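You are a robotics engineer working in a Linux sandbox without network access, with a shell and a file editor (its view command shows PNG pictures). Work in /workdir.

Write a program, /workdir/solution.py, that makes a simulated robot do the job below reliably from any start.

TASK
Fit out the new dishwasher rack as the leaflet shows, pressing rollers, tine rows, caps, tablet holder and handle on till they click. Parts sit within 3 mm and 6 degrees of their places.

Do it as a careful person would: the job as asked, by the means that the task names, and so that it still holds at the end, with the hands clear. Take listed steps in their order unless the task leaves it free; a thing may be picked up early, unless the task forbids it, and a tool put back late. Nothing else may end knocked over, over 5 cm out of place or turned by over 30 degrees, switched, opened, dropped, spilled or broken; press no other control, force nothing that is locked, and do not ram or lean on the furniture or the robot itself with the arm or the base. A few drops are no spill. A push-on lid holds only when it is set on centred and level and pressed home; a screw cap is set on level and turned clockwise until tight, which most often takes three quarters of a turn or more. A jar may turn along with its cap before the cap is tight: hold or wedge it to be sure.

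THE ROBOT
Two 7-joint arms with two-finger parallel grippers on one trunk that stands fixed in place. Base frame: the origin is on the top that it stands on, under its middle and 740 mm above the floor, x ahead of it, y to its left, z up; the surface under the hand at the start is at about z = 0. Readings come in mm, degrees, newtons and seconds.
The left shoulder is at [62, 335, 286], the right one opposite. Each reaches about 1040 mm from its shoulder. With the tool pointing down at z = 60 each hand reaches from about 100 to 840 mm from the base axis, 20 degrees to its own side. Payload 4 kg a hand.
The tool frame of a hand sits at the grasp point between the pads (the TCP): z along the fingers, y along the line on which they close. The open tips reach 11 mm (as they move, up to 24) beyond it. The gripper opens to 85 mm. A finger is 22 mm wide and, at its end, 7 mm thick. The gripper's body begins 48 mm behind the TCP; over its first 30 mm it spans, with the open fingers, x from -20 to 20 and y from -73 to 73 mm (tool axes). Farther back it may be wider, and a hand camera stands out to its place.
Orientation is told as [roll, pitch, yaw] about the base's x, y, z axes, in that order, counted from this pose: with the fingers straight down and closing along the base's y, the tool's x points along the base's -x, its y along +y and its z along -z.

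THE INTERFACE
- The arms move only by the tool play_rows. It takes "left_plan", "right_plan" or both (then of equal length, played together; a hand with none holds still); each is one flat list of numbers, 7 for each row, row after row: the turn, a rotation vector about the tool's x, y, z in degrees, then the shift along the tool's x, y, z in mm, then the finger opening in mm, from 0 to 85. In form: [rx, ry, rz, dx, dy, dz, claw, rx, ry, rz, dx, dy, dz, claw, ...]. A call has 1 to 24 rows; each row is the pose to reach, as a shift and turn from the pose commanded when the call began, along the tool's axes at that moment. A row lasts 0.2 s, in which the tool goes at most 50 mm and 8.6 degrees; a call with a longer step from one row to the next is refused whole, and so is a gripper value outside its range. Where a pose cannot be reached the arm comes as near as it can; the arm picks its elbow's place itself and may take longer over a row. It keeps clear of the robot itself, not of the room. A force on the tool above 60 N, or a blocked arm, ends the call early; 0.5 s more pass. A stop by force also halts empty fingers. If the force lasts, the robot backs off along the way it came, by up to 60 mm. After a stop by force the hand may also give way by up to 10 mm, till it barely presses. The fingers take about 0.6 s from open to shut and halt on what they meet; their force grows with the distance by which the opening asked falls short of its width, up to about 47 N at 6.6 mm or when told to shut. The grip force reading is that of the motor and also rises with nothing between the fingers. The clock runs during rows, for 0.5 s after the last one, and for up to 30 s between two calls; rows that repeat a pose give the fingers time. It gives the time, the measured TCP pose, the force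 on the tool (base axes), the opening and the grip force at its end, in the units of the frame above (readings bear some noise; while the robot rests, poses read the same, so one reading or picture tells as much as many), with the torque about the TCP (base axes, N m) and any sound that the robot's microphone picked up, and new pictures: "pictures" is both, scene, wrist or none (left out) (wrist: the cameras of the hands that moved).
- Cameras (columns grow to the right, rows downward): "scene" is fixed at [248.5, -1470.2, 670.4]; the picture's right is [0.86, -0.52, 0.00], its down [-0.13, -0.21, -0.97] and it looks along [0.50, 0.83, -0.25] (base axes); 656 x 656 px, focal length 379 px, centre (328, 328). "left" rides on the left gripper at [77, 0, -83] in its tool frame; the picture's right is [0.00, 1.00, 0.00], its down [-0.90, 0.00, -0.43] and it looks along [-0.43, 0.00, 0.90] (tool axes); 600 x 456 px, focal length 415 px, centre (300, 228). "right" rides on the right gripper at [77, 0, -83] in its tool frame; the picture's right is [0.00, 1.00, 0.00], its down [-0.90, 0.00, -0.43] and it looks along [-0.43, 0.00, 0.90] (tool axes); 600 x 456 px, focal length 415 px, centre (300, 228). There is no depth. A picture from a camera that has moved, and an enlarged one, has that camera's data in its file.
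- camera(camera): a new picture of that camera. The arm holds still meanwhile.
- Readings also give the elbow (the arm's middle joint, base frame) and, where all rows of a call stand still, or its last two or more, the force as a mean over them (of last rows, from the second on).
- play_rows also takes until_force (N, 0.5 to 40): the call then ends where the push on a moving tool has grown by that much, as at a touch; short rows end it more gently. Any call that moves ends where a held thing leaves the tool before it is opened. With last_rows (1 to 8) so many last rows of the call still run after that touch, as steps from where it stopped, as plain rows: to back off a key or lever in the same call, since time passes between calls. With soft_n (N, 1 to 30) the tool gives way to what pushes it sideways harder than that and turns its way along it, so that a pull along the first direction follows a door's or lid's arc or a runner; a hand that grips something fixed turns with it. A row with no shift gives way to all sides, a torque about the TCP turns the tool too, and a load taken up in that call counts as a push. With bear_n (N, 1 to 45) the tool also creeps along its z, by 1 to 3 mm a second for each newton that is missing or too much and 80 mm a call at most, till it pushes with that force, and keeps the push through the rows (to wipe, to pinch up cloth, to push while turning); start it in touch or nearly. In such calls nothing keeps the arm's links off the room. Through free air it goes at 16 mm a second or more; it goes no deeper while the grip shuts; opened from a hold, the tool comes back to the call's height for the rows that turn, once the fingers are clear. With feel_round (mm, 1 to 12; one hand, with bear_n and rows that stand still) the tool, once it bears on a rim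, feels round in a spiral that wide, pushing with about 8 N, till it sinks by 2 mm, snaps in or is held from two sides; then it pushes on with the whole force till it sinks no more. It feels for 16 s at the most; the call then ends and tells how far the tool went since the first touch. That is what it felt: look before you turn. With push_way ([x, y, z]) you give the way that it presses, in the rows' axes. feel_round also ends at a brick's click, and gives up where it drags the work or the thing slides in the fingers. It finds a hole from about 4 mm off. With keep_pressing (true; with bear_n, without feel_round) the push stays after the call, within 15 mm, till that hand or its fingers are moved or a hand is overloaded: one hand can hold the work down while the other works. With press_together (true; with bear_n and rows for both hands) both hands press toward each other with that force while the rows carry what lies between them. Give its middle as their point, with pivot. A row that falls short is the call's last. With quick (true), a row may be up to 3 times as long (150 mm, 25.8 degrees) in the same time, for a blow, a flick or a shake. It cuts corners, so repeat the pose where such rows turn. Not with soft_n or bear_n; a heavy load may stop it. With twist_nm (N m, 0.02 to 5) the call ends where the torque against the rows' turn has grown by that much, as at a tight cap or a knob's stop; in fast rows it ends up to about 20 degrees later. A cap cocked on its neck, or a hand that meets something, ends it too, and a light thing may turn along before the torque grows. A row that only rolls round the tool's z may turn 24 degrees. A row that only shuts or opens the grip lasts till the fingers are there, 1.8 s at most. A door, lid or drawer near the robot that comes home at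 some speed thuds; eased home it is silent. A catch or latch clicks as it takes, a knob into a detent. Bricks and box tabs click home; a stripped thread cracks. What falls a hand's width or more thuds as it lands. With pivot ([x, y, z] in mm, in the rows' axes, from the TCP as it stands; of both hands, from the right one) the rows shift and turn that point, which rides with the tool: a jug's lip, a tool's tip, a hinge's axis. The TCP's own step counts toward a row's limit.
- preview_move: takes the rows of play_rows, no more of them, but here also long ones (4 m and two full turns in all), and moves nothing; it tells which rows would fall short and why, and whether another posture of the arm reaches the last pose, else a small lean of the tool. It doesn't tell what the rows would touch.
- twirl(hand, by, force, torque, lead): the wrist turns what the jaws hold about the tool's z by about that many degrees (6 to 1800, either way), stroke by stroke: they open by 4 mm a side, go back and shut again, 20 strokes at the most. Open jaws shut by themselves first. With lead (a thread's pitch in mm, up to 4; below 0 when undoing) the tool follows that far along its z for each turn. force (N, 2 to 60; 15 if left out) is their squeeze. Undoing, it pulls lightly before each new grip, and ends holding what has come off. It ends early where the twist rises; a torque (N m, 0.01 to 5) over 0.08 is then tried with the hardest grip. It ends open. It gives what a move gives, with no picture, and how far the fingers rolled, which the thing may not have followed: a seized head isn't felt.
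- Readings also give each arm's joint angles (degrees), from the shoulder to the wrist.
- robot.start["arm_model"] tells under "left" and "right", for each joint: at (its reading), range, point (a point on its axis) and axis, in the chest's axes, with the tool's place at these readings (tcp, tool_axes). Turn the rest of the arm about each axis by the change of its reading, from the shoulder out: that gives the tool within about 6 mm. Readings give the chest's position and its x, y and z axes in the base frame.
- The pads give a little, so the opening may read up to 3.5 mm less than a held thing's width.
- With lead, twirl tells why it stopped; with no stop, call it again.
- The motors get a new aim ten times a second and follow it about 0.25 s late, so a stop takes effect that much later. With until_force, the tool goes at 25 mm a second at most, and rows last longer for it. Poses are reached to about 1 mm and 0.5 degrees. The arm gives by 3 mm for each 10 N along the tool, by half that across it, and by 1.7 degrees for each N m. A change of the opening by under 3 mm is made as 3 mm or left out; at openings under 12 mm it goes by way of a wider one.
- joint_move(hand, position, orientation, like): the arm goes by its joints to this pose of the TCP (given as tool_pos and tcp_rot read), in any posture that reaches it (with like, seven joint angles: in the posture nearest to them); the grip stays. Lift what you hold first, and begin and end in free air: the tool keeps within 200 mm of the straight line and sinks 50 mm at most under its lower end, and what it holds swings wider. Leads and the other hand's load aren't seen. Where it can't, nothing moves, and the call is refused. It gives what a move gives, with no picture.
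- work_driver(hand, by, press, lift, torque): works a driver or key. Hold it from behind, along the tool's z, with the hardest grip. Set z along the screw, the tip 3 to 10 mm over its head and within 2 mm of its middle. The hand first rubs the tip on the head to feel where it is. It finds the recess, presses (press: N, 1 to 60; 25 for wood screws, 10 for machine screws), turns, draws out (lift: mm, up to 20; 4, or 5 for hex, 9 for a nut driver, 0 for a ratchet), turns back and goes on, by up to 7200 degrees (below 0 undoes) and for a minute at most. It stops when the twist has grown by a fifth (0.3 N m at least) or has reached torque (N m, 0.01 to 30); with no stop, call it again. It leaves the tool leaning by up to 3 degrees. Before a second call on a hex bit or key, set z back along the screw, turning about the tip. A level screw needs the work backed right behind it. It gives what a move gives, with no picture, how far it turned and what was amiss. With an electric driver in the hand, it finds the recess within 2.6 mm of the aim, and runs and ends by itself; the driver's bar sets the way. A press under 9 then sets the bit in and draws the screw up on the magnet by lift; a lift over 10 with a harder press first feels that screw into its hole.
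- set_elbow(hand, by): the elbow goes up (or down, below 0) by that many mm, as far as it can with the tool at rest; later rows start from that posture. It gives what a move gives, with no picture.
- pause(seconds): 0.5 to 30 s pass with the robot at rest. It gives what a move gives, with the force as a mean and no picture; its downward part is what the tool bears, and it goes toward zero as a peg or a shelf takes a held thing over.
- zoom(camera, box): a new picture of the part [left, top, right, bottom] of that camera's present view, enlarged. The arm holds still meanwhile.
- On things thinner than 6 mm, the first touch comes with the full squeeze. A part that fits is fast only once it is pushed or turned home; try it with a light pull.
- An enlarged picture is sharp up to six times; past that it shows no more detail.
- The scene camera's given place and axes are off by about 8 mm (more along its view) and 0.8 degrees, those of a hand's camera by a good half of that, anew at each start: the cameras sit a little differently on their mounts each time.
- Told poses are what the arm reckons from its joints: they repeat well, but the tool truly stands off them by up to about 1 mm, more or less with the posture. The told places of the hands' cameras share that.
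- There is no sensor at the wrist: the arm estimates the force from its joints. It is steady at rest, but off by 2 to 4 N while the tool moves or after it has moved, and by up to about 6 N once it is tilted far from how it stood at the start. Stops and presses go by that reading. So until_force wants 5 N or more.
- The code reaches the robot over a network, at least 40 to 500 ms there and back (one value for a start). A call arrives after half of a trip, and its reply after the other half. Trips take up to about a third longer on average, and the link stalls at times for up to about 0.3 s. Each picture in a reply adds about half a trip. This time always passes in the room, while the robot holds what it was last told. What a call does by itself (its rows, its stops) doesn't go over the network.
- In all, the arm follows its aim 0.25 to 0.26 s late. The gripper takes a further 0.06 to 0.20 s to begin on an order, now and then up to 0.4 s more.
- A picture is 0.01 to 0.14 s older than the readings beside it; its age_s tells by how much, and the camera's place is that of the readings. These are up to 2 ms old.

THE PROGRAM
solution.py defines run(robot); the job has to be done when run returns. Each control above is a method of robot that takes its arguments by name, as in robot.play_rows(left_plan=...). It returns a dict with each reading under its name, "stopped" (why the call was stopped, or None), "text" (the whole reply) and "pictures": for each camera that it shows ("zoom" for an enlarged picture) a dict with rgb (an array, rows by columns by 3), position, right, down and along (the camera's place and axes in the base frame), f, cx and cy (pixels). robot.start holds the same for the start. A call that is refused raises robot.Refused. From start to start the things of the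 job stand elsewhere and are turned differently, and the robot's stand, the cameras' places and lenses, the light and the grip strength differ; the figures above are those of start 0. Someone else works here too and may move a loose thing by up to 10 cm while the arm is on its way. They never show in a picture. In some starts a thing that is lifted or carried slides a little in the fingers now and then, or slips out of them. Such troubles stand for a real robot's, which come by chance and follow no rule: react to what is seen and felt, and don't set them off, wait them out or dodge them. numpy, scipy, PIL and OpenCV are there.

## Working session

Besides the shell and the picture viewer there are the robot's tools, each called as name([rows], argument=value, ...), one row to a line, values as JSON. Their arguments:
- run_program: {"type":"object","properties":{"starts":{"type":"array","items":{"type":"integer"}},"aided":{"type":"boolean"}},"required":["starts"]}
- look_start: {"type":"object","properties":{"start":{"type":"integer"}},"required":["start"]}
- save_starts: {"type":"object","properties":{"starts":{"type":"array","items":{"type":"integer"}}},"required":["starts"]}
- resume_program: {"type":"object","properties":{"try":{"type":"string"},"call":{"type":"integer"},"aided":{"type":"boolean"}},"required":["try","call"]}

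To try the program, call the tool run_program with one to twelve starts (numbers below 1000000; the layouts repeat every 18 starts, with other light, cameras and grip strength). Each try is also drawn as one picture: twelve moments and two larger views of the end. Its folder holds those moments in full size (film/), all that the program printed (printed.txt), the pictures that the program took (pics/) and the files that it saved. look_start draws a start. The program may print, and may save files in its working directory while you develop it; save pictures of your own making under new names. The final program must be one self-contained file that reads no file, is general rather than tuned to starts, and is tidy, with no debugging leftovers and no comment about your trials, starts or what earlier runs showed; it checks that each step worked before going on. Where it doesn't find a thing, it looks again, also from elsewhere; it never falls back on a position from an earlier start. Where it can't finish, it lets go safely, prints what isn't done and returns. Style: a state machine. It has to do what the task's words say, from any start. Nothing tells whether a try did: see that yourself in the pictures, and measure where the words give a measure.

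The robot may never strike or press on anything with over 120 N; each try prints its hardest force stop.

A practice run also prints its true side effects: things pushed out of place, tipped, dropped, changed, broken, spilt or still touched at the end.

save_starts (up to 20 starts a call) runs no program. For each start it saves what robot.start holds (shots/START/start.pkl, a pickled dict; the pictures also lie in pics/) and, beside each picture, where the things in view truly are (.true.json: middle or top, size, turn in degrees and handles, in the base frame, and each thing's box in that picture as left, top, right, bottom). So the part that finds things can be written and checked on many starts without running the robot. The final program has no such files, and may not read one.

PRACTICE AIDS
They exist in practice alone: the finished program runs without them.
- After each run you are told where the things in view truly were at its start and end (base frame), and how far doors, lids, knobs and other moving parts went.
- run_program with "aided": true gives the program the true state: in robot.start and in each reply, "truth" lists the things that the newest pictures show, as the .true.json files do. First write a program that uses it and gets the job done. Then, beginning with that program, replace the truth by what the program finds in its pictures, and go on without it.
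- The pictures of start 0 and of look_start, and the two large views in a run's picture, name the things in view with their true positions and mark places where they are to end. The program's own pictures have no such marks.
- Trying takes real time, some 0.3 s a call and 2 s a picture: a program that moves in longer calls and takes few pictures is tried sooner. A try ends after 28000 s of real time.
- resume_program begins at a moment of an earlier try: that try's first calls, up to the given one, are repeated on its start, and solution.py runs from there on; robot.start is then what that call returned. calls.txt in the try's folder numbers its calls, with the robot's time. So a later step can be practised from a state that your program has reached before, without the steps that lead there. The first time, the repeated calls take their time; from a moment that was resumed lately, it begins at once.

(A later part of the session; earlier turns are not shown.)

run_program(starts=[102,101,103,62], aided=true)

```text
start 102: the program ran to its end; ended at 369 s after 172 calls; force stops 0; side effects: none; picture: runs/038_start102/film.png
truly, at the start (base frame, mm): wire rack frame middle [530.0, 338.0, 44.0], turned 115.0 degrees; cutlery holder middle [663.0, 529.0, 35.0], turned 45.0 degrees; cutlery divider middle [722.0, 589.0, 45.0], turned 45.0 degrees; tine row middle [391.0, -19.0, 30.0], turned 47.0 degrees; tine row middle [353.0, 17.0, 30.0], turned 47.0 degrees; tine row middle [119.0, 173.0, 9.0], turned 40.0 degrees; tine row middle [319.0, 59.0, 12.0], turned -144.0 degrees; rack handle middle [245.0, 114.0, 13.0], turned 42.0 degrees; roller clip middle [764.0, 410.0, 21.0], turned 45.0 degrees; roller clip middle [802.0, 449.0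, 21.0], turned 45.0 degrees; roller clip middle [841.0, 488.0, 21.0], turned 45.0 degrees; roller clip middle [901.0, 558.0, 21.0], turned 120.0 degrees; prong cap middle [483.0, 93.0, 11.0], turned -50.0 degrees; prong cap middle [415.0, 132.0, 11.0], turned 108.0 degrees; prong cap middle [373.0, 134.0, 11.0], turned 0.0 degrees; prong cap middle [308.0, 235.0, 11.0], turned 123.0 degrees
truly, at the end (base frame, mm): wire rack frame middle [537.0, 335.0, 44.0], turned 116.0 degrees; cutlery holder middle [462.0, 402.0, 41.0], turned 116.0 degrees; cutlery divider middle [722.0, 589.0, 45.0], turned 45.0 degrees; tine row middle [391.0, -19.0, 30.0], turned 47.0 degrees; tine row middle [353.0, 17.0, 30.0], turned 47.0 degrees; tine row middle [119.0, 173.0, 9.0], turned 40.0 degrees; tine row middle [319.0, 59.0, 12.0], turned -144.0 degrees; rack handle middle [245.0, 114.0, 13.0], turned 42.0 degrees; roller clip middle [763.0, 410.0, 21.0], turned 45.0 degrees; roller clip middle [802.0, 449.0, 21.0], turned 45.0 degrees; roller clip middle [841.0, 488.0, 21.0], turned 45.0 degrees; roller clip middle [901.0, 558.0, 21.0], turned 120.0 degrees; prong cap middle [366.0, 192.0, 11.0], turned -19.0 degrees; tablet holder middle [776.0, 655.0, 18.0], turned -140.0 degrees; parts tray middle [327.0, 82.0, 6.0], turned 47.0 degrees; leaflet middle [251.0, 571.0, 133.0], turned 44.0 degrees
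cutlery holder: it slipped out
cutlery holder: it did not go on its seat
cutlery holder: the rack was not where it had been
cutlery holder: it slipped out
fitted a cutlery holder
the rack is fitted out

start 101: the program ran to its end; ended at 191 s after 85 calls; force stops 0; side effects: none; picture: runs/038_start101/film.png
truly, at the start (base frame, mm): wire rack frame middle [535.0, 329.0, 44.0], turned 142.0 degrees; cutlery holder middle [645.0, 532.0, 35.0], turned 40.0 degrees; cutlery divider middle [710.0, 585.0, 45.0], turned 40.0 degrees; tine row middle [371.0, -10.0, 30.0], turned 45.0 degrees; tine row middle [334.0, 26.0, 30.0], turned 45.0 degrees; tine row middle [298.0, 63.0, 30.0], turned 45.0 degrees; tine row middle [261.0, 100.0, 30.0], turned 45.0 degrees; rack handle middle [324.0, 297.0, 9.0], turned -25.0 degrees; roller clip middle [734.0, 404.0, 21.0], turned 40.0 degrees; roller clip middle [776.0, 439.0, 21.0], turned 40.0 degrees; roller clip middle [818.0, 474.0, 21.0], turned 40.0 degrees; roller clip middle [989.0, 564.0, 9.0], turned -176.0 degrees; prong cap middle [421.0, 131.0, 11.0], turned -81.0 degrees; prong cap middle [414.0, 110.0, 14.0], turned 45.0 degrees; prong cap middle [267.0, 235.0, 11.0], turned -91.0 degrees; prong cap middle [490.0, 71.0, 11.0], turned 142.0 degrees
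truly, at the end (base frame, mm): wire rack frame middle [536.0, 329.0, 44.0], turned 142.0 degrees; cutlery holder middle [439.0, 354.0, 41.0], turned 142.0 degrees; cutlery divider middle [710.0, 585.0, 45.0], turned 40.0 degrees; tine row middle [371.0, -10.0, 30.0], turned 45.0 degrees; tine row middle [334.0, 26.0, 30.0], turned 45.0 degrees; tine row middle [298.0, 63.0, 30.0], turned 45.0 degrees; tine row middle [261.0, 100.0, 30.0], turned 45.0 degrees; rack handle middle [324.0, 297.0, 9.0], turned -25.0 degrees; roller clip middle [734.0, 404.0, 21.0], turned 40.0 degrees; roller clip middle [776.0, 439.0, 21.0], turned 40.0 degrees; roller clip middle [818.0, 474.0, 21.0], turned 40.0 degrees; roller clip middle [989.0, 564.0, 9.0], turned -176.0 degrees; tablet holder middle [757.0, 626.0, 18.0], turned -17.0 degrees; leaflet middle [285.0, 555.0, 133.0], turned 46.0 degrees; parts tray middle [311.0, 92.0, 6.0], turned 45.0 degrees; parts tray middle [739.0, 531.0, 6.0], turned 40.0 degrees
fitted a cutlery holder
the rack is fitted out

start 103: the program ran to its end; ended at 195 s after 85 calls; force stops 0; side effects: none; picture: runs/038_start103/film.png
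truly, at the start (base frame, mm): wire rack frame middle [503.0, 353.0, 44.0], turned 45.0 degrees; cutlery holder middle [652.0, 539.0, 35.0], turned 45.0 degrees; cutlery divider middle [712.0, 598.0, 45.0], turned 45.0 degrees; tine row middle [371.0, -11.0, 30.0], turned 45.0 degrees; tine row middle [334.0, 26.0, 30.0], turned 45.0 degrees; tine row middle [298.0, 63.0, 30.0], turned 45.0 degrees; tine row middle [265.0, 117.0, 12.0], turned 39.0 degrees; rack handle middle [129.0, 220.0, 9.0], turned -154.0 degrees; roller clip middle [752.0, 420.0, 21.0], turned 45.0 degrees; roller clip middle [791.0, 458.0, 21.0], turned 45.0 degrees; roller clip middle [831.0, 497.0, 21.0], turned 45.0 degrees; roller clip middle [767.0, 707.0, 21.0], turned -11.0 degrees; prong cap middle [473.0, 71.0, 11.0], turned 74.0 degrees; prong cap middle [283.0, 247.0, 11.0], turned 78.0 degrees; prong cap middle [474.0, 24.0, 7.0], turned -135.0 degrees; prong cap middle [437.0, 99.0, 11.0], turned -49.0 degrees
truly, at the end (base frame, mm): wire rack frame middle [503.0, 352.0, 44.0], turned 45.0 degrees; cutlery holder middle [541.0, 446.0, 41.0], turned 45.0 degrees; cutlery divider middle [712.0, 598.0, 45.0], turned 45.0 degrees; tine row middle [371.0, -11.0, 30.0], turned 45.0 degrees; tine row middle [334.0, 26.0, 30.0], turned 45.0 degrees; tine row middle [298.0, 63.0, 30.0], turned 45.0 degrees; tine row middle [265.0, 117.0, 12.0], turned 39.0 degrees; rack handle middle [129.0, 220.0, 9.0], turned -154.0 degrees; roller clip middle [752.0, 420.0, 21.0], turned 45.0 degrees; roller clip middle [791.0, 458.0, 21.0], turned 45.0 degrees; roller clip middle [831.0, 497.0, 21.0], turned 45.0 degrees; tablet holder middle [841.0, 596.0, 18.0], turned -137.0 degrees;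 leaflet middle [281.0, 527.0, 133.0], turned 57.0 degrees; parts tray middle [311.0, 92.0, 6.0], turned 45.0 degrees
fitted a cutlery holder
the rack is fitted out

start 62: the program ran to its end; ended at 180 s after 82 calls; force stops 0; side effects: none; picture: runs/038_start62/film.png
truly, at the start (base frame, mm): wire rack frame middle [528.0, 311.0, 44.0], turned 124.0 degrees; cutlery holder middle [630.0, 514.0, 35.0], turned 49.0 degrees; cutlery divider middle [685.0, 577.0, 45.0], turned 49.0 degrees; tine row middle [366.0, 1.0, 30.0], turned 49.0 degrees; tine row middle [327.0, 35.0, 30.0], turned 49.0 degrees; tine row middle [287.0, 69.0, 30.0], turned 49.0 degrees; tine row middle [248.0, 103.0, 30.0], turned 49.0 degrees; rack handle middle [224.0, 138.0, 13.0], turned -119.0 degrees; roller clip middle [738.0, 402.0, 21.0], turned 49.0 degrees; roller clip middle [774.0, 444.0, 21.0], turned 49.0 degrees; roller clip middle [810.0, 485.0, 21.0], turned 49.0 degrees; roller clip middle [804.0, 708.0, 9.0], turned -109.0 degrees; prong cap middle [455.0, 108.0, 11.0], turned 151.0 degrees; prong cap middle [277.0, 189.0, 11.0], turned -106.0 degrees; prong cap middle [373.0, 175.0, 11.0], turned 7.0 degrees; prong cap middle [290.0, 232.0, 11.0], turned -61.0 degrees
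truly, at the end (base frame, mm): wire rack frame middle [530.0, 311.0, 44.0], turned 124.0 degrees; cutlery holder middle [446.0, 366.0, 41.0], turned -56.0 degrees; cutlery divider middle [685.0, 577.0, 45.0], turned 49.0 degrees; tine row middle [366.0, 1.0, 30.0], turned 49.0 degrees; tine row middle [327.0, 35.0, 30.0], turned 49.0 degrees; tine row middle [248.0, 103.0, 30.0], turned 49.0 degrees; roller clip middle [738.0, 402.0, 21.0], turned 49.0 degrees; roller clip middle [774.0, 444.0, 21.0], turned 49.0 degrees; roller clip middle [810.0, 485.0, 21.0], turned 49.0 degrees; roller clip middle [804.0, 708.0, 9.0], turned -109.0 degrees; prong cap middle [455.0, 108.0, 11.0], turned 151.0 degrees; prong cap middle [373.0, 175.0, 11.0], turned 7.0 degrees; tablet holder middle [864.0, 503.0, 18.0], turned -30.0 degrees; parts tray middle [299.0, 99.0, 6.0], turned 49.0 degrees; leaflet middle [274.0, 576.0, 133.0], turned 44.0 degrees; parts tray middle [722.0, 529.0, 6.0], turned 49.0 degrees
fitted a cutlery holder
the rack is fitted out
```

```bash
cd /workdir && ls && wc -l src/* && cat build.sh && grep "track\|>>>\|SLID\|MISSED" runs/038_start102/log.txt | head -120
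```

```text
__pycache__
build.sh
data
dev
pics
runs
shots
solution.py
src
start0
   267 src/10_geometry.py
   213 src/20_models.py
   320 src/30_vision.py
    74 src/35_finding.py
   152 src/38_kinds.py
   236 src/40_scene.py
   145 src/50_arm.py
   265 src/60_planning.py
   129 src/70_hand.py
   457 src/80_job.py
  2258 total
#!/bin/bash
cd /workdir
if [ "$1" = final ]; then cat src/*.py > solution.py; else cat src/*.py dev/debug.py > solution.py; [ -n "$1" ] && echo "$1" >> solution.py; fi
python3 -m py_compile solution.py && wc -l solution.py
>>> cutlery holder: it slipped out
   track rack [0.1 0.2 0.1] part in seat [ 2.9  1.4 19.9] [-8.2 -4.4] slip [ 0.  -0.4  0.1  0.4  0.1 -0. ] tool err [ 0.1 -0.8  0. ]
   track rack [-0.1  0.1  0. ] part in seat [ 1.7  2.4 20. ] [-7.7 -4.5] slip [-0.1  0.2  0.1 -0.2  0.  -0. ] tool err [-0.7  0.4  0.1]
   track rack [-0.1  0.   0. ] part in seat [ 1.7  2.5 20.1] [-7.8 -4.5] slip [-0.1  0.2  0.1 -0.2 -0.  -0. ] tool err [-0.3  0.  -0. ]
   track rack [-0.2  0.2  0.1] part in seat [ 3.   2.5 11.5] [-7.9 -5.2] slip [-0.1  0.2  0.  -0.2  0.   0. ] tool err [ 0.6  0.4 -0.5]
   track rack [-3.5 -4.4  1.7] part in seat [ 3.3 -1.4 13.2] [-8.7 -3.2] slip [ 1.8 -0.3 -1.1  0.3  1.6  0.5] tool err [-0.1  0.3 -0. ]
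   track rack [-3.6 -4.9  1.6] part in seat [ 3.3 -1.   9.1] [-0.9 -0.5] slip [ 0.2 -0.3 -1.4  0.3 -0.4  0.3] tool err [-0.2 -1.7  3. ]
   track rack [-3.6 -5.   1.5] part in seat [ 3.7 -0.   9.1] [-0.3 -0.3] slip [-0.1 -0.2 -1.6  0.3 -0.8  0.3] tool err [-1.  -2.5  2.8]
   track rack [-3.7 -5.   1.6] part in seat [2.9 0.4 8.8] [-0.3 -0.6] slip [-0.6  0.1 -2.4  0.1 -1.   0.1] tool err [-0.7  0.   8.7]
   track rack [-3.8 -4.9  1.6] part in seat [2.7 0.1 8.7] [-0.1 -0.5] slip [-0.6  0.2 -2.4 -0.1 -1.   0.2] tool err [-0.1 -0.3  8.6]
>>> cutlery holder: it did not go on its seat
>>> cutlery holder: the rack was not where it had been
>>> cutlery holder: it slipped out
   track rack [ 0.  -0.2 -0. ] part in seat [ 2.   2.8 20.4] [-7.6 -4.7] slip [-0.2  0.4  0.1 -0.5 -0.   0. ] tool err [ 0.1 -0.   0.4]
   track rack [-0.1 -0.1 -0. ] part in seat [ 2.7  2.5 20.9] [-8.2 -4.7] slip [-0.1 -0.1  0.1  0.   0.   0. ] tool err [ 0.1 -0.2  0.5]
   track rack [ 0.1 -0.1  0. ] part in seat [ 2.1  2.5 19.3] [-8.1 -4.7] slip [-0.1  0.1  0.  -0.2  0.   0. ] tool err [-0.1 -0.  -1.1]
   track rack [0.1 0.3 0. ] part in seat [ 2.4  2.7 12.4] [-7.6 -4.8] slip [-0.2  0.6  0.1 -0.6 -0.   0. ] tool err [0.6 0.4 0.2]
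   track rack [-1.9 -2.  -0.8] part in seat [-1.  -0.7 12.5] [-8.4 -1.8] slip [ 2.3 -0.  -0.1  0.5  3.3  0.4] tool err [-1.  -0.3  0.5]
   track rack [-1.9 -1.7 -0.8] part in seat [0.9 0.6 4.3] [-0.7  2.9] slip [ 0.3 -0.3  1.   0.3  2.7  1. ] tool err [ 0.6 -0.8  0.8]
   track rack [-1.3 -0.4 -0.7] part in seat [1.1 1.  3.5] [-0.3  2.2] slip [-0.  -0.3  1.   0.3  2.3  0.9] tool err [-0.  -0.6 -0.1]
   track rack [-1.4  0.  -0.7] part in seat [1.4 1.1 0.9] [-0.6 -0.6] slip [-2.5 -0.2  0.5  0.2 -0.6  0.7] tool err [ 0.3 -1.8  4. ]
>>> fitted a cutlery holder
>>> the rack is fitted out
```

```bash
cd /workdir && cat src/80_job*
```

```text
# ---------------------------------------------------------------- the job

PARKED = pose((380, -620, 300), turn(Z, -90) @ POINTING_DOWN)
STEADY = np.array([0.7, 0.7, 0.3, 1, 1, 1.5])
SEATED = np.array([1, 1, 1.5, 2, 2, 2])
DIP = np.radians([4.6, -8.0, 0.0])
LIGHT_PRESS, MOST_PRESS, MOST_TAMPS, MOST_SETBACKS = 15.0, 50.0, 2, 20


class Job:
    """The state machine. Each state is a method that returns the next state, or None at the end."""

    def __init__(self, robot):
        self.robot, self.hand = robot, Hand(robot)
        self.open_seats, self.taken_seats = [(kind, seat) for kind in LEAFLET_ORDER for seat in kind.seats], {}
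        self.scene = self.part = self.plan = self.target = None
        self.setbacks, self.searches, self.checks, self.tries, self.tamps, self.shunned = 0, 0, 0, 0, 0, []

    # ------------------------------------------------------------ helpers

    @property
    def kind(self):
        return self.open_seats[0][0]

    @property
    def host(self):
        """What the next part goes on."""
        return next((part for part in self.scene.fitted if part.kind is self.kind.host), self.scene.rack)

    def seat(self):
        return self.host.pose @ self.open_seats[0][1]

    def setback(self, what, then):
        """Notes that something went wrong, and goes on to a state unless that has happened too often."""
        print(f"{self.kind.name}: {what}" if self.open_seats else what)
        self.setbacks += 1
        if self.part:
            self.part.setbacks += 1
        if self.setbacks > MOST_SETBACKS:
            raise Stuck("too many setbacks")
        return then

    def overview(self, distance=500, spacing=240, lanes=(-120,), lean=0.0):
        """Pictures that cover the bench."""
        spots = [BENCH_AXES @ (along, across, 0) for k, across in enumerate(lanes)
                 for along in np.arange(970, 200, -spacing)[::(-1) ** k]]
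        return [self.hand.look(spot, lean * ACROSS - Z, distance, -ALONG) for spot in spots]

    def close_views(self, part):
        """Pictures of a part from both its broad sides, or from both its ends if it lies, and a little from the robot's side."""
        axis = 2 if abs(part.pose[2, 2]) < 0.7 else int(part.shape.size[:2].argmin())
        way, distance = unit(part.pose[:3, axis] * [1, 1, 0]), 185 + 0.6 * part.shape.reach
        aside = 0.3 * np.cross(Z, way)
        aside *= np.sign(aside @ (part.middle() - SHOULDER))
        return way, [self.hand.look(part.middle(), side * 0.75 * way + aside - Z, distance, part=part) for side in (-1, 1)]

    def look_about(self, spot):
        """Brings the scene up to date round a spot."""
        self.scene.update([self.hand.look(spot * [1, 1, 0], side * 0.25 * ALONG - Z, 360) for side in (-1, 1)])

    def adopt(self, plan):
        self.plan, self.target = plan, inverse(self.host.pose) @ plan.end

    def goal(self, height=0.0):
        """The tool's pose that puts the held part so high above its next place."""
        where = self.host.pose @ self.target if self.plan.is_seating else self.plan.end
        return shifted(where @ inverse(self.hand.held.pose), height * Z)

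    def height(self):
        return self.hand.tool[2, 3] - self.goal()[2, 3]

    def withdraw(self, gap):
        """Opens the fingers and takes them up and away."""
        hand = self.hand
        hand.held = None
        hand.grip(gap)
        clear = shifted(hand.tool, ENTRY * way_out(hand.tool))
        hand.move(clear, step=8.0)
        hand.move(hand.above(clear, HOVER - ENTRY), step=25.0)
        hand.grip(OPEN)

    def touch_top(self, tool, gap):
        """Brings the fingertips down on a part, which they should meet at about this pose."""
        self.hand.grip(gap)
        self.hand.travel(self.hand.above(tool, 20))
        self.hand.creep(shifted(tool, 10 * Z))
        self.hand.touch(14)

    def on_seat(self):
        """The state that comes next if the part is on its seat, and None if it is not."""
        if self.kind.crown and self.tamps < MOST_TAMPS:
            return self.tamp if self.kind.stands_on(self.part.pose, self.seat()) else None
        return self.count if self.kind.is_at(self.part.pose, self.seat()) else None

    def is_home(self, part, views):
        """Fits a part to the views near its seat, and tells whether it is seen there."""
        part.expect(self.scene.rack.pose @ part.seat, SEATED)
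        self.scene.refit(part, views, (3, 1.2, 0.6))
        return part.support > GONE and part.kind.is_at(part.pose, part.anchor)

    # ------------------------------------------------------------ states: finding things

    def park(self):
        """Takes the right arm out of the way."""
        Arm(self.robot, "right").move(shifted(PARKED, (70, 290, 0)), PARKED)
        return self.survey

    def survey(self):
        """Finds the large things, measures the camera's mount on the rack, and finds the parts."""
        hand, views = self.hand, self.overview(lean=0.1 * (self.setbacks % 3))
        hand.camera.balance(views)
        rack = find_rack(views)
        leaflet = find_leaflet(views, rack)
        if leaflet.support < GONE:
            return self.setback("the leaflet was not made out", self.survey)
        hand.scene = Scene(rack, [], leaflet)
        spot = rack.pose[:3, 3] + 20 * Z
        closer = [hand.look(spot, toward - Z, distance, down) for toward, distance, down in (
            (0.5 * ALONG, 380, -ACROSS), (0.5 * ACROSS, 380, ACROSS), (-0.45 * ALONG, 380, -ALONG), (0.3 * ACROSS, 260, -ACROSS))]
        rack.expect(standing(rack.pose), STANDING)
        fit(views + closer, [rack], (), (18, 10, 5, 2.5, 1.2, 0.6), calibrate=True)
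        leaflet = find_leaflet(views, rack)
        if rack.support < SURE or leaflet.support < FAINT:
            hand.scene, hand.camera.mount, hand.camera.lens = None, hand.camera.told, 1.0
            return self.setback("the rack or the leaflet was not made out", self.survey)
        rack.is_sure = True
        self.scene = hand.scene = Scene(rack, find_trays(views), leaflet)
        self.scene.update(views)
        return self.choose

    def choose(self):
        """Picks the loose part to deal with next."""
        if not self.open_seats:
            return self.check
        parts = [part for part in self.scene.loose if part.kind is self.kind]
        if not parts:
            return self.search
        self.part = min(parts, key=lambda part: (
            part.setbacks // 2, not part.is_sure, not self.scene.is_in_the_way(part),
            part.kind.nearest_rest(part.pose)[0], norm(part.middle() - SHOULDER)))
        return self.inspect

    def search(self):
        """Looks over the whole bench again, each time from elsewhere."""
        ways = [(500, 240, (-120,), 0.0), (340, 150, (-220, 0), 0.0), (400, 190, (-120, 120), 0.4), (300, 130, (-230, -60), -0.3)]
        self.part, self.searches = None, self.searches + 1
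        self.scene.update(self.overview(*ways[(self.searches - 1) % len(ways)]))
        if self.searches > 2 * len(ways):
            raise Stuck(f"no {self.kind.name} was found")
        return self.choose

    def look_round(self):
        """Looks from farther off at where the part was last."""
        self.look_about(self.part.middle())
        return self.choose

    def back_off(self):
        """Rises from whatever the hand has met, and looks at what is there."""
        hand, spot = self.hand, self.hand.tool[:3, 3]
        hand.move(hand.above(hand.tool, 30), step=10.0)
        self.setback("the way was blocked", None)
        if not self.scene:
            return self.survey
        self.look_about(spot)
        if hand.held:
            return self.replan if self.part.setbacks % 2 else self.put_aside
        self.shunned += [self.plan.grip] if self.plan else []
        return self.choose

    def find_rack_again(self):
        """Finds the rack after it has been moved."""
        scene, spot = self.scene, self.scene.rack.pose[:3, 3]
        views = [self.hand.look(spot + side * 60 * ALONG, 0.2 * ACROSS - Z, 430, side * ALONG) for side in (-1, 1)]
        scene.find_rack_again(views)
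        scene.update(views)
        return self.setback("the rack was not where it had been", self.replan if self.hand.held else self.choose)

    def inspect(self):
        """Looks closely at the part from two sides."""
        part, scene = self.part, self.scene
        way, views = self.close_views(part)
        scene.loose.remove(part)
        found = scene.identify(self.kind, [part.pose, *scene.guesses_round(part, views)], views, part.is_turned * part.pose[:3, 2])
        if found.support < (FAINT if part.is_sure else LIKELY) or scene.overlaps(found):
            scene.ruled_out += [] if part.is_sure else [part]
            return self.setback("it is not where it was seen", self.look_round) if part.is_sure else self.look_round
        part.pose, part.is_sure = found.pose, True
        scene.loose.append(part)
        scene.update(views, part)
        scene.level(part, views)
        if abs(part.pose[2, 2]) < 0.7 and abs(part.pose[:3, 2] @ way) < 0.6:
            return self.setback("it lies otherwise than it seemed", self.inspect)
        return self.prepare

    # ------------------------------------------------------------ states: moving a part

    def prepare(self):
        """Plans the part's next move."""
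        if not self.scene.rack.is_sure:
            return self.find_rack_again
        if self.on_seat():
            self.scene.loose.remove(self.part)
            self.hand.heard, self.target = "", self.open_seats[0][1]
            return self.on_seat()
        plan = plan_move(self.scene, self.part, self.seat(), self.shunned)
        if not plan:
            return self.setback("no way to take it was found", self.drag)
        self.part.pose = plan.start
        self.adopt(plan)
        return self.grasp

    def drag(self):
        """Drags a part that the fingers cannot get round to where they have more room."""
        spot, shift = plan_drag(self.scene, self.part)
        tool, has_room = plan_touch(self.scene, self.part, spot, 0, 48, self.hand.joints)
        if not has_room:
            self.part.setbacks += 1
            return self.look_round
        self.touch_top(tool, 0)
        self.hand.creep(shifted(self.hand.tool, shift - 0.7 * Z), force=12.0)
        self.part.pose = shifted(self.part.pose, (self.hand.tool - tool)[:3, 3] * [1, 1, 0])
        self.withdraw(0)
        return self.look_round

    def grasp(self):
        """Makes sure from just above that the part is still there, goes down round it and shuts the fingers."""
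        hand, part, plan = self.hand, self.part, self.plan
        tool = part.pose @ plan.grip
        hand.travel(hand.above(shifted(tool, ENTRY * way_out(tool)), HOVER - ENTRY))
        part.expect(part.pose, STEADY)
        self.scene.refit(part, [hand.picture()], (2.5, 1.2, 0.6))
        if part.support < FAINT or apart(part.pose, part.anchor)[0] > 2.5:
            part.pose = part.anchor
            return self.miss("it has moved")
        tool = part.pose @ plan.grip
        hand.grip(plan.start_gap)
        hand.creep(shifted(tool, ENTRY * way_out(tool)))
        hand.creep(tool, step=4.0)
        if apart(hand.tool, tool)[0] > 2.5:
            self.withdraw(plan.start_gap)
            return self.miss("the fingers met something")
        hand.settle(tool)
        hand.grip(plan.hold.width - (4 if self.kind is BASKET else 9))
        if not -3.0 < hand.width - plan.hold.width < 2.5:
            self.withdraw(plan.start_gap)
            return self.miss("the fingers did not close on it")
        self.scene.loose.remove(part)
        self.tries = 0
        hand.held = Body(part.kind, part.shape, inverse(plan.grip), GRIPPED, in_hand=True)
        hand.creep(shifted(hand.tool, 15 * Z), force=15.0)
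        return self.carry

    def miss(self, what):
        self.shunned.append(self.plan.grip)
        return self.setback(what, self.inspect)

    def carry(self):
        """Takes the part to above its next place."""
        hand = self.hand
        hand.travel(hand.above(self.goal(), self.kind.lead + 25))
        view = hand.picture()
        if hand.has_slid(view, self.plan.hold):
            return self.setback("it slid in the fingers", self.replan)
        if not self.plan.is_seating:
            return self.set_down
        if hand.held.support < GONE:
            return self.setback("it is not seen in the fingers", self.put_aside)
        self.scene.follow_rack([view])
        return self.align if self.scene.rack.is_sure else self.find_rack_again

    def replan(self, to_seat=True):
        """Plans anew for the part as it is held now."""
        seat = self.seat() if to_seat else None
        plan = plan_onward(self.scene, self.part, self.plan.hold, inverse(self.hand.held.pose), seat)
        if plan:
            self.adopt(plan)
        elif self.plan.is_seating:
            self.plan.is_seating, self.plan.end = False, self.part.pose
        return self.carry

    def put_aside(self):
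        self.shunned.append(self.plan.grip)
        return self.replan(to_seat=False)

    def lose(self):
        """Deals with a part that has left the fingers."""
        hand = self.hand
        self.part.pose = hand.tool @ hand.held.pose
        self.withdraw(hand.gap)
        return self.setback("it slipped out", self.look_round)

    def set_down(self):
        """Sets the part down on the bench, to be taken up anew."""
        hand = self.hand
        hand.creep(self.goal(6))
        hand.creep(self.goal(0.3 if hand.held.support > FAINT else -3), step=1.5)
        self.part.pose = hand.tool @ hand.held.pose
        self.scene.loose.append(self.part)
        self.withdraw(self.plan.end_gap)
        return self.choose if any(map(self.scene.is_in_the_way, self.scene.loose)) and self.part.setbacks else self.inspect

    # ------------------------------------------------------------ states: fitting a part

    def align(self):
        """Brings the part to just above its seat, and measures both in one picture."""
        hand = self.hand
        hand.creep(self.goal(self.kind.lead + 8))
        if self.height() > self.kind.lead + 14:
            raise Blocked
        view = hand.picture()
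        if hand.has_slid(view, self.plan.hold):
            hand.move(hand.above(hand.tool, 20), step=10.0)
            return self.setback("it slid in the fingers", self.replan)
        self.scene.follow_rack([view], (2, 0.6))
        if self.kind.host:
            self.scene.follow_part(self.host, [view])
        hand.heard = ""
        return self.press_on if self.kind.crown else self.ease_in

    def press_on(self):
        """Lowers the part till it touches, feels for the seat if need be, and presses lightly, so that it stays put in the grip."""
        hand, lead, snug = self.hand, self.kind.lead, self.kind.snug
        hand.move(self.goal(lead + 3), step=5.0)
        hand.settle(self.goal(lead + 3))
        hand.touch(lead + 6)
        if snug < lead and self.height() > (snug if self.tries else lead - 1.2):
            hand.feel()
        hand.press(min(LIGHT_PRESS, 0.5 * hand.squeeze), self.goal(-1.5)[2, 3])
        return self.release if CLICK in hand.heard else self.judge

    def ease_in(self):
        """Dips a corner of a part that does not click into its seat, draws it against the walls, rights and lowers it."""
        hand, kind, axes = self.hand, self.kind, self.scene.rack.pose[:3, :3]
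        upright = self.host.pose @ self.target
        tilted = nudged(upright, np.r_[0, 0, 0, axes @ DIP])

        def tool(where, aside, height):
            lift = upright[2, 3] + kind.lead + height - apply(where, kind.shape.skin)[:, 2].min()
            return shifted(where, axes @ (aside, aside, lift)) @ inverse(hand.held.pose)

        hand.move(tool(tilted, 2.5, 4), step=8.0)
        hand.settle(tool(tilted, 2.5, 4))
        if (hand.creep(tool(tilted, 2.5, -4), step=1.5) and hand.move(tool(tilted, -1.3, -4), step=1.5)
                and hand.creep(tool(upright, -1.3, -4), step=3.0, force=12.0)):
            hand.move(tool(upright, 0, -4), step=3.0)
            for _ in range(2):
                if self.height() > 2:
                    hand.touch(self.height() + 3, max(1.5, kind.lead / 20))
        return self.judge

    def judge(self):
        """Looks whether the part has gone far enough onto its seat to be let go."""
        hand, view = self.hand, self.hand.picture()
        hand.has_slid(view, self.plan.hold)
        self.scene.follow_rack([view])
        return self.release if self.kind.stands_on(hand.tool @ hand.held.pose, self.seat(), 2.2) else self.retry

    def retry(self):
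        """Lifts a part that has not gone on, to try again or to take it anew; it may be the wrong way up."""
        hand, kind, self.tries = self.hand, self.kind, self.tries + 1
        is_last = self.tries == (2 if kind.crown else 3)
        if is_last and kind in (CAP, HANDLE) and self.height() > kind.lead - 2:
            hand.held.expect(kind.end_for_end(hand.held.pose), GRIPPED)
            self.part.is_turned = True
        hand.move(hand.above(hand.tool, 20), step=10.0)
        return self.setback("it did not go on its seat", self.put_aside if is_last else self.replan)

    def release(self):
        self.part.pose, self.tamps = self.host.pose @ self.target, 0
        self.withdraw(self.plan.end_gap)
        return self.count if CLICK in self.hand.heard else self.verify

    def verify(self):
        """Looks how a part that has not clicked sits on its seat."""
        scene, part = self.scene, self.part
        views = self.close_views(part)[1]
        scene.follow_rack(views, (2, 0.6), [part])
        part.expect(part.pose, SEATED)
        scene.refit(part, views, (3, 1.2, 0.6))
        if part.support > GONE and self.on_seat():
            return self.on_seat()
        scene.loose.append(part)
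        self.shunned += [self.plan.grip] if self.plan else []
        return self.setback("it is not home", self.inspect)

    def tamp(self):
        """Presses the part home from above with the fingertips."""
        hand, (height, gap), self.tamps = self.hand, self.kind.crown, self.tamps + 1
        self.part.pose = self.host.pose @ self.target
        tool = plan_touch(self.scene, self.part, apply(self.part.pose, height * Z), gap, 16, hand.joints)[0]
        self.touch_top(tool, gap)
        hand.press(MOST_PRESS, tool[2, 3] - 3)
        self.withdraw(gap)
        return self.count if CLICK in hand.heard else self.verify

    def count(self):
        """Takes the part as fitted."""
        scene, part = self.scene, self.part
        print(f"fitted a {self.kind.name}")
        if self.kind.crown:
            part.pose = self.host.pose @ self.target
        part.seat = inverse(scene.rack.pose) @ part.pose
        scene.fitted.append(part)
        self.taken_seats[part] = self.open_seats.pop(0)
        self.setbacks, self.searches, self.tamps, self.shunned = 0, 0, 0, []
        return self.choose

    # ------------------------------------------------------------ states: ending

    def check(self):
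        """Looks whether all the parts still sit on the rack."""
        scene, self.part, self.checks = self.scene, None, self.checks + 1
        views = [self.hand.look(scene.rack.pose[:3, 3] + 30 * Z, side * 0.3 * ALONG - Z, 330) for side in (-1, 1)]
        scene.follow_rack(views)
        for part in list(scene.fitted):
            if not (self.is_home(part, views) or self.is_home(part, self.close_views(part)[1])):
                print(f"a {part.kind.name} is no longer on its seat")
                scene.fitted.remove(part)
                scene.loose.append(part)
                self.open_seats.append(self.taken_seats.pop(part))
        return self.choose if self.open_seats and self.checks < 3 else self.finish

    def give_up(self):
        """Sets down what the hand holds."""
        if self.hand.held:
            self.hand.move(self.hand.above(self.hand.tool, 20), step=10.0)
            self.put_aside()
            self.hand.travel(self.hand.above(self.goal(), 30))
            self.set_down()
        return self.finish

    def finish(self):
        """Takes the hand clear and tells what is left."""
        left = [kind.name for kind, _ in self.open_seats]
        print("not fitted: " + ", ".join(left) if left else "the rack is fitted out")
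        self.hand.move(shifted(self.hand.tool, max(250 - self.hand.tool[2, 3], 0) * Z), step=25.0)

    def advance(self, state):
        """Runs a state and gives the next one, also when it breaks off."""
        try:
            return state()
        except Slipped:
            return self.finish if state == self.give_up else self.lose
        except Blocked:
            return self.finish if state == self.give_up else self.back_off
        except (Stuck, self.robot.Refused) as reason:
            print(f"stopping: {reason}")
            return {self.give_up: self.finish, self.finish: None}.get(state, self.give_up)


def run(robot):
    job = Job(robot)
    state = job.park
    while state:
        state = job.advance(state)
```

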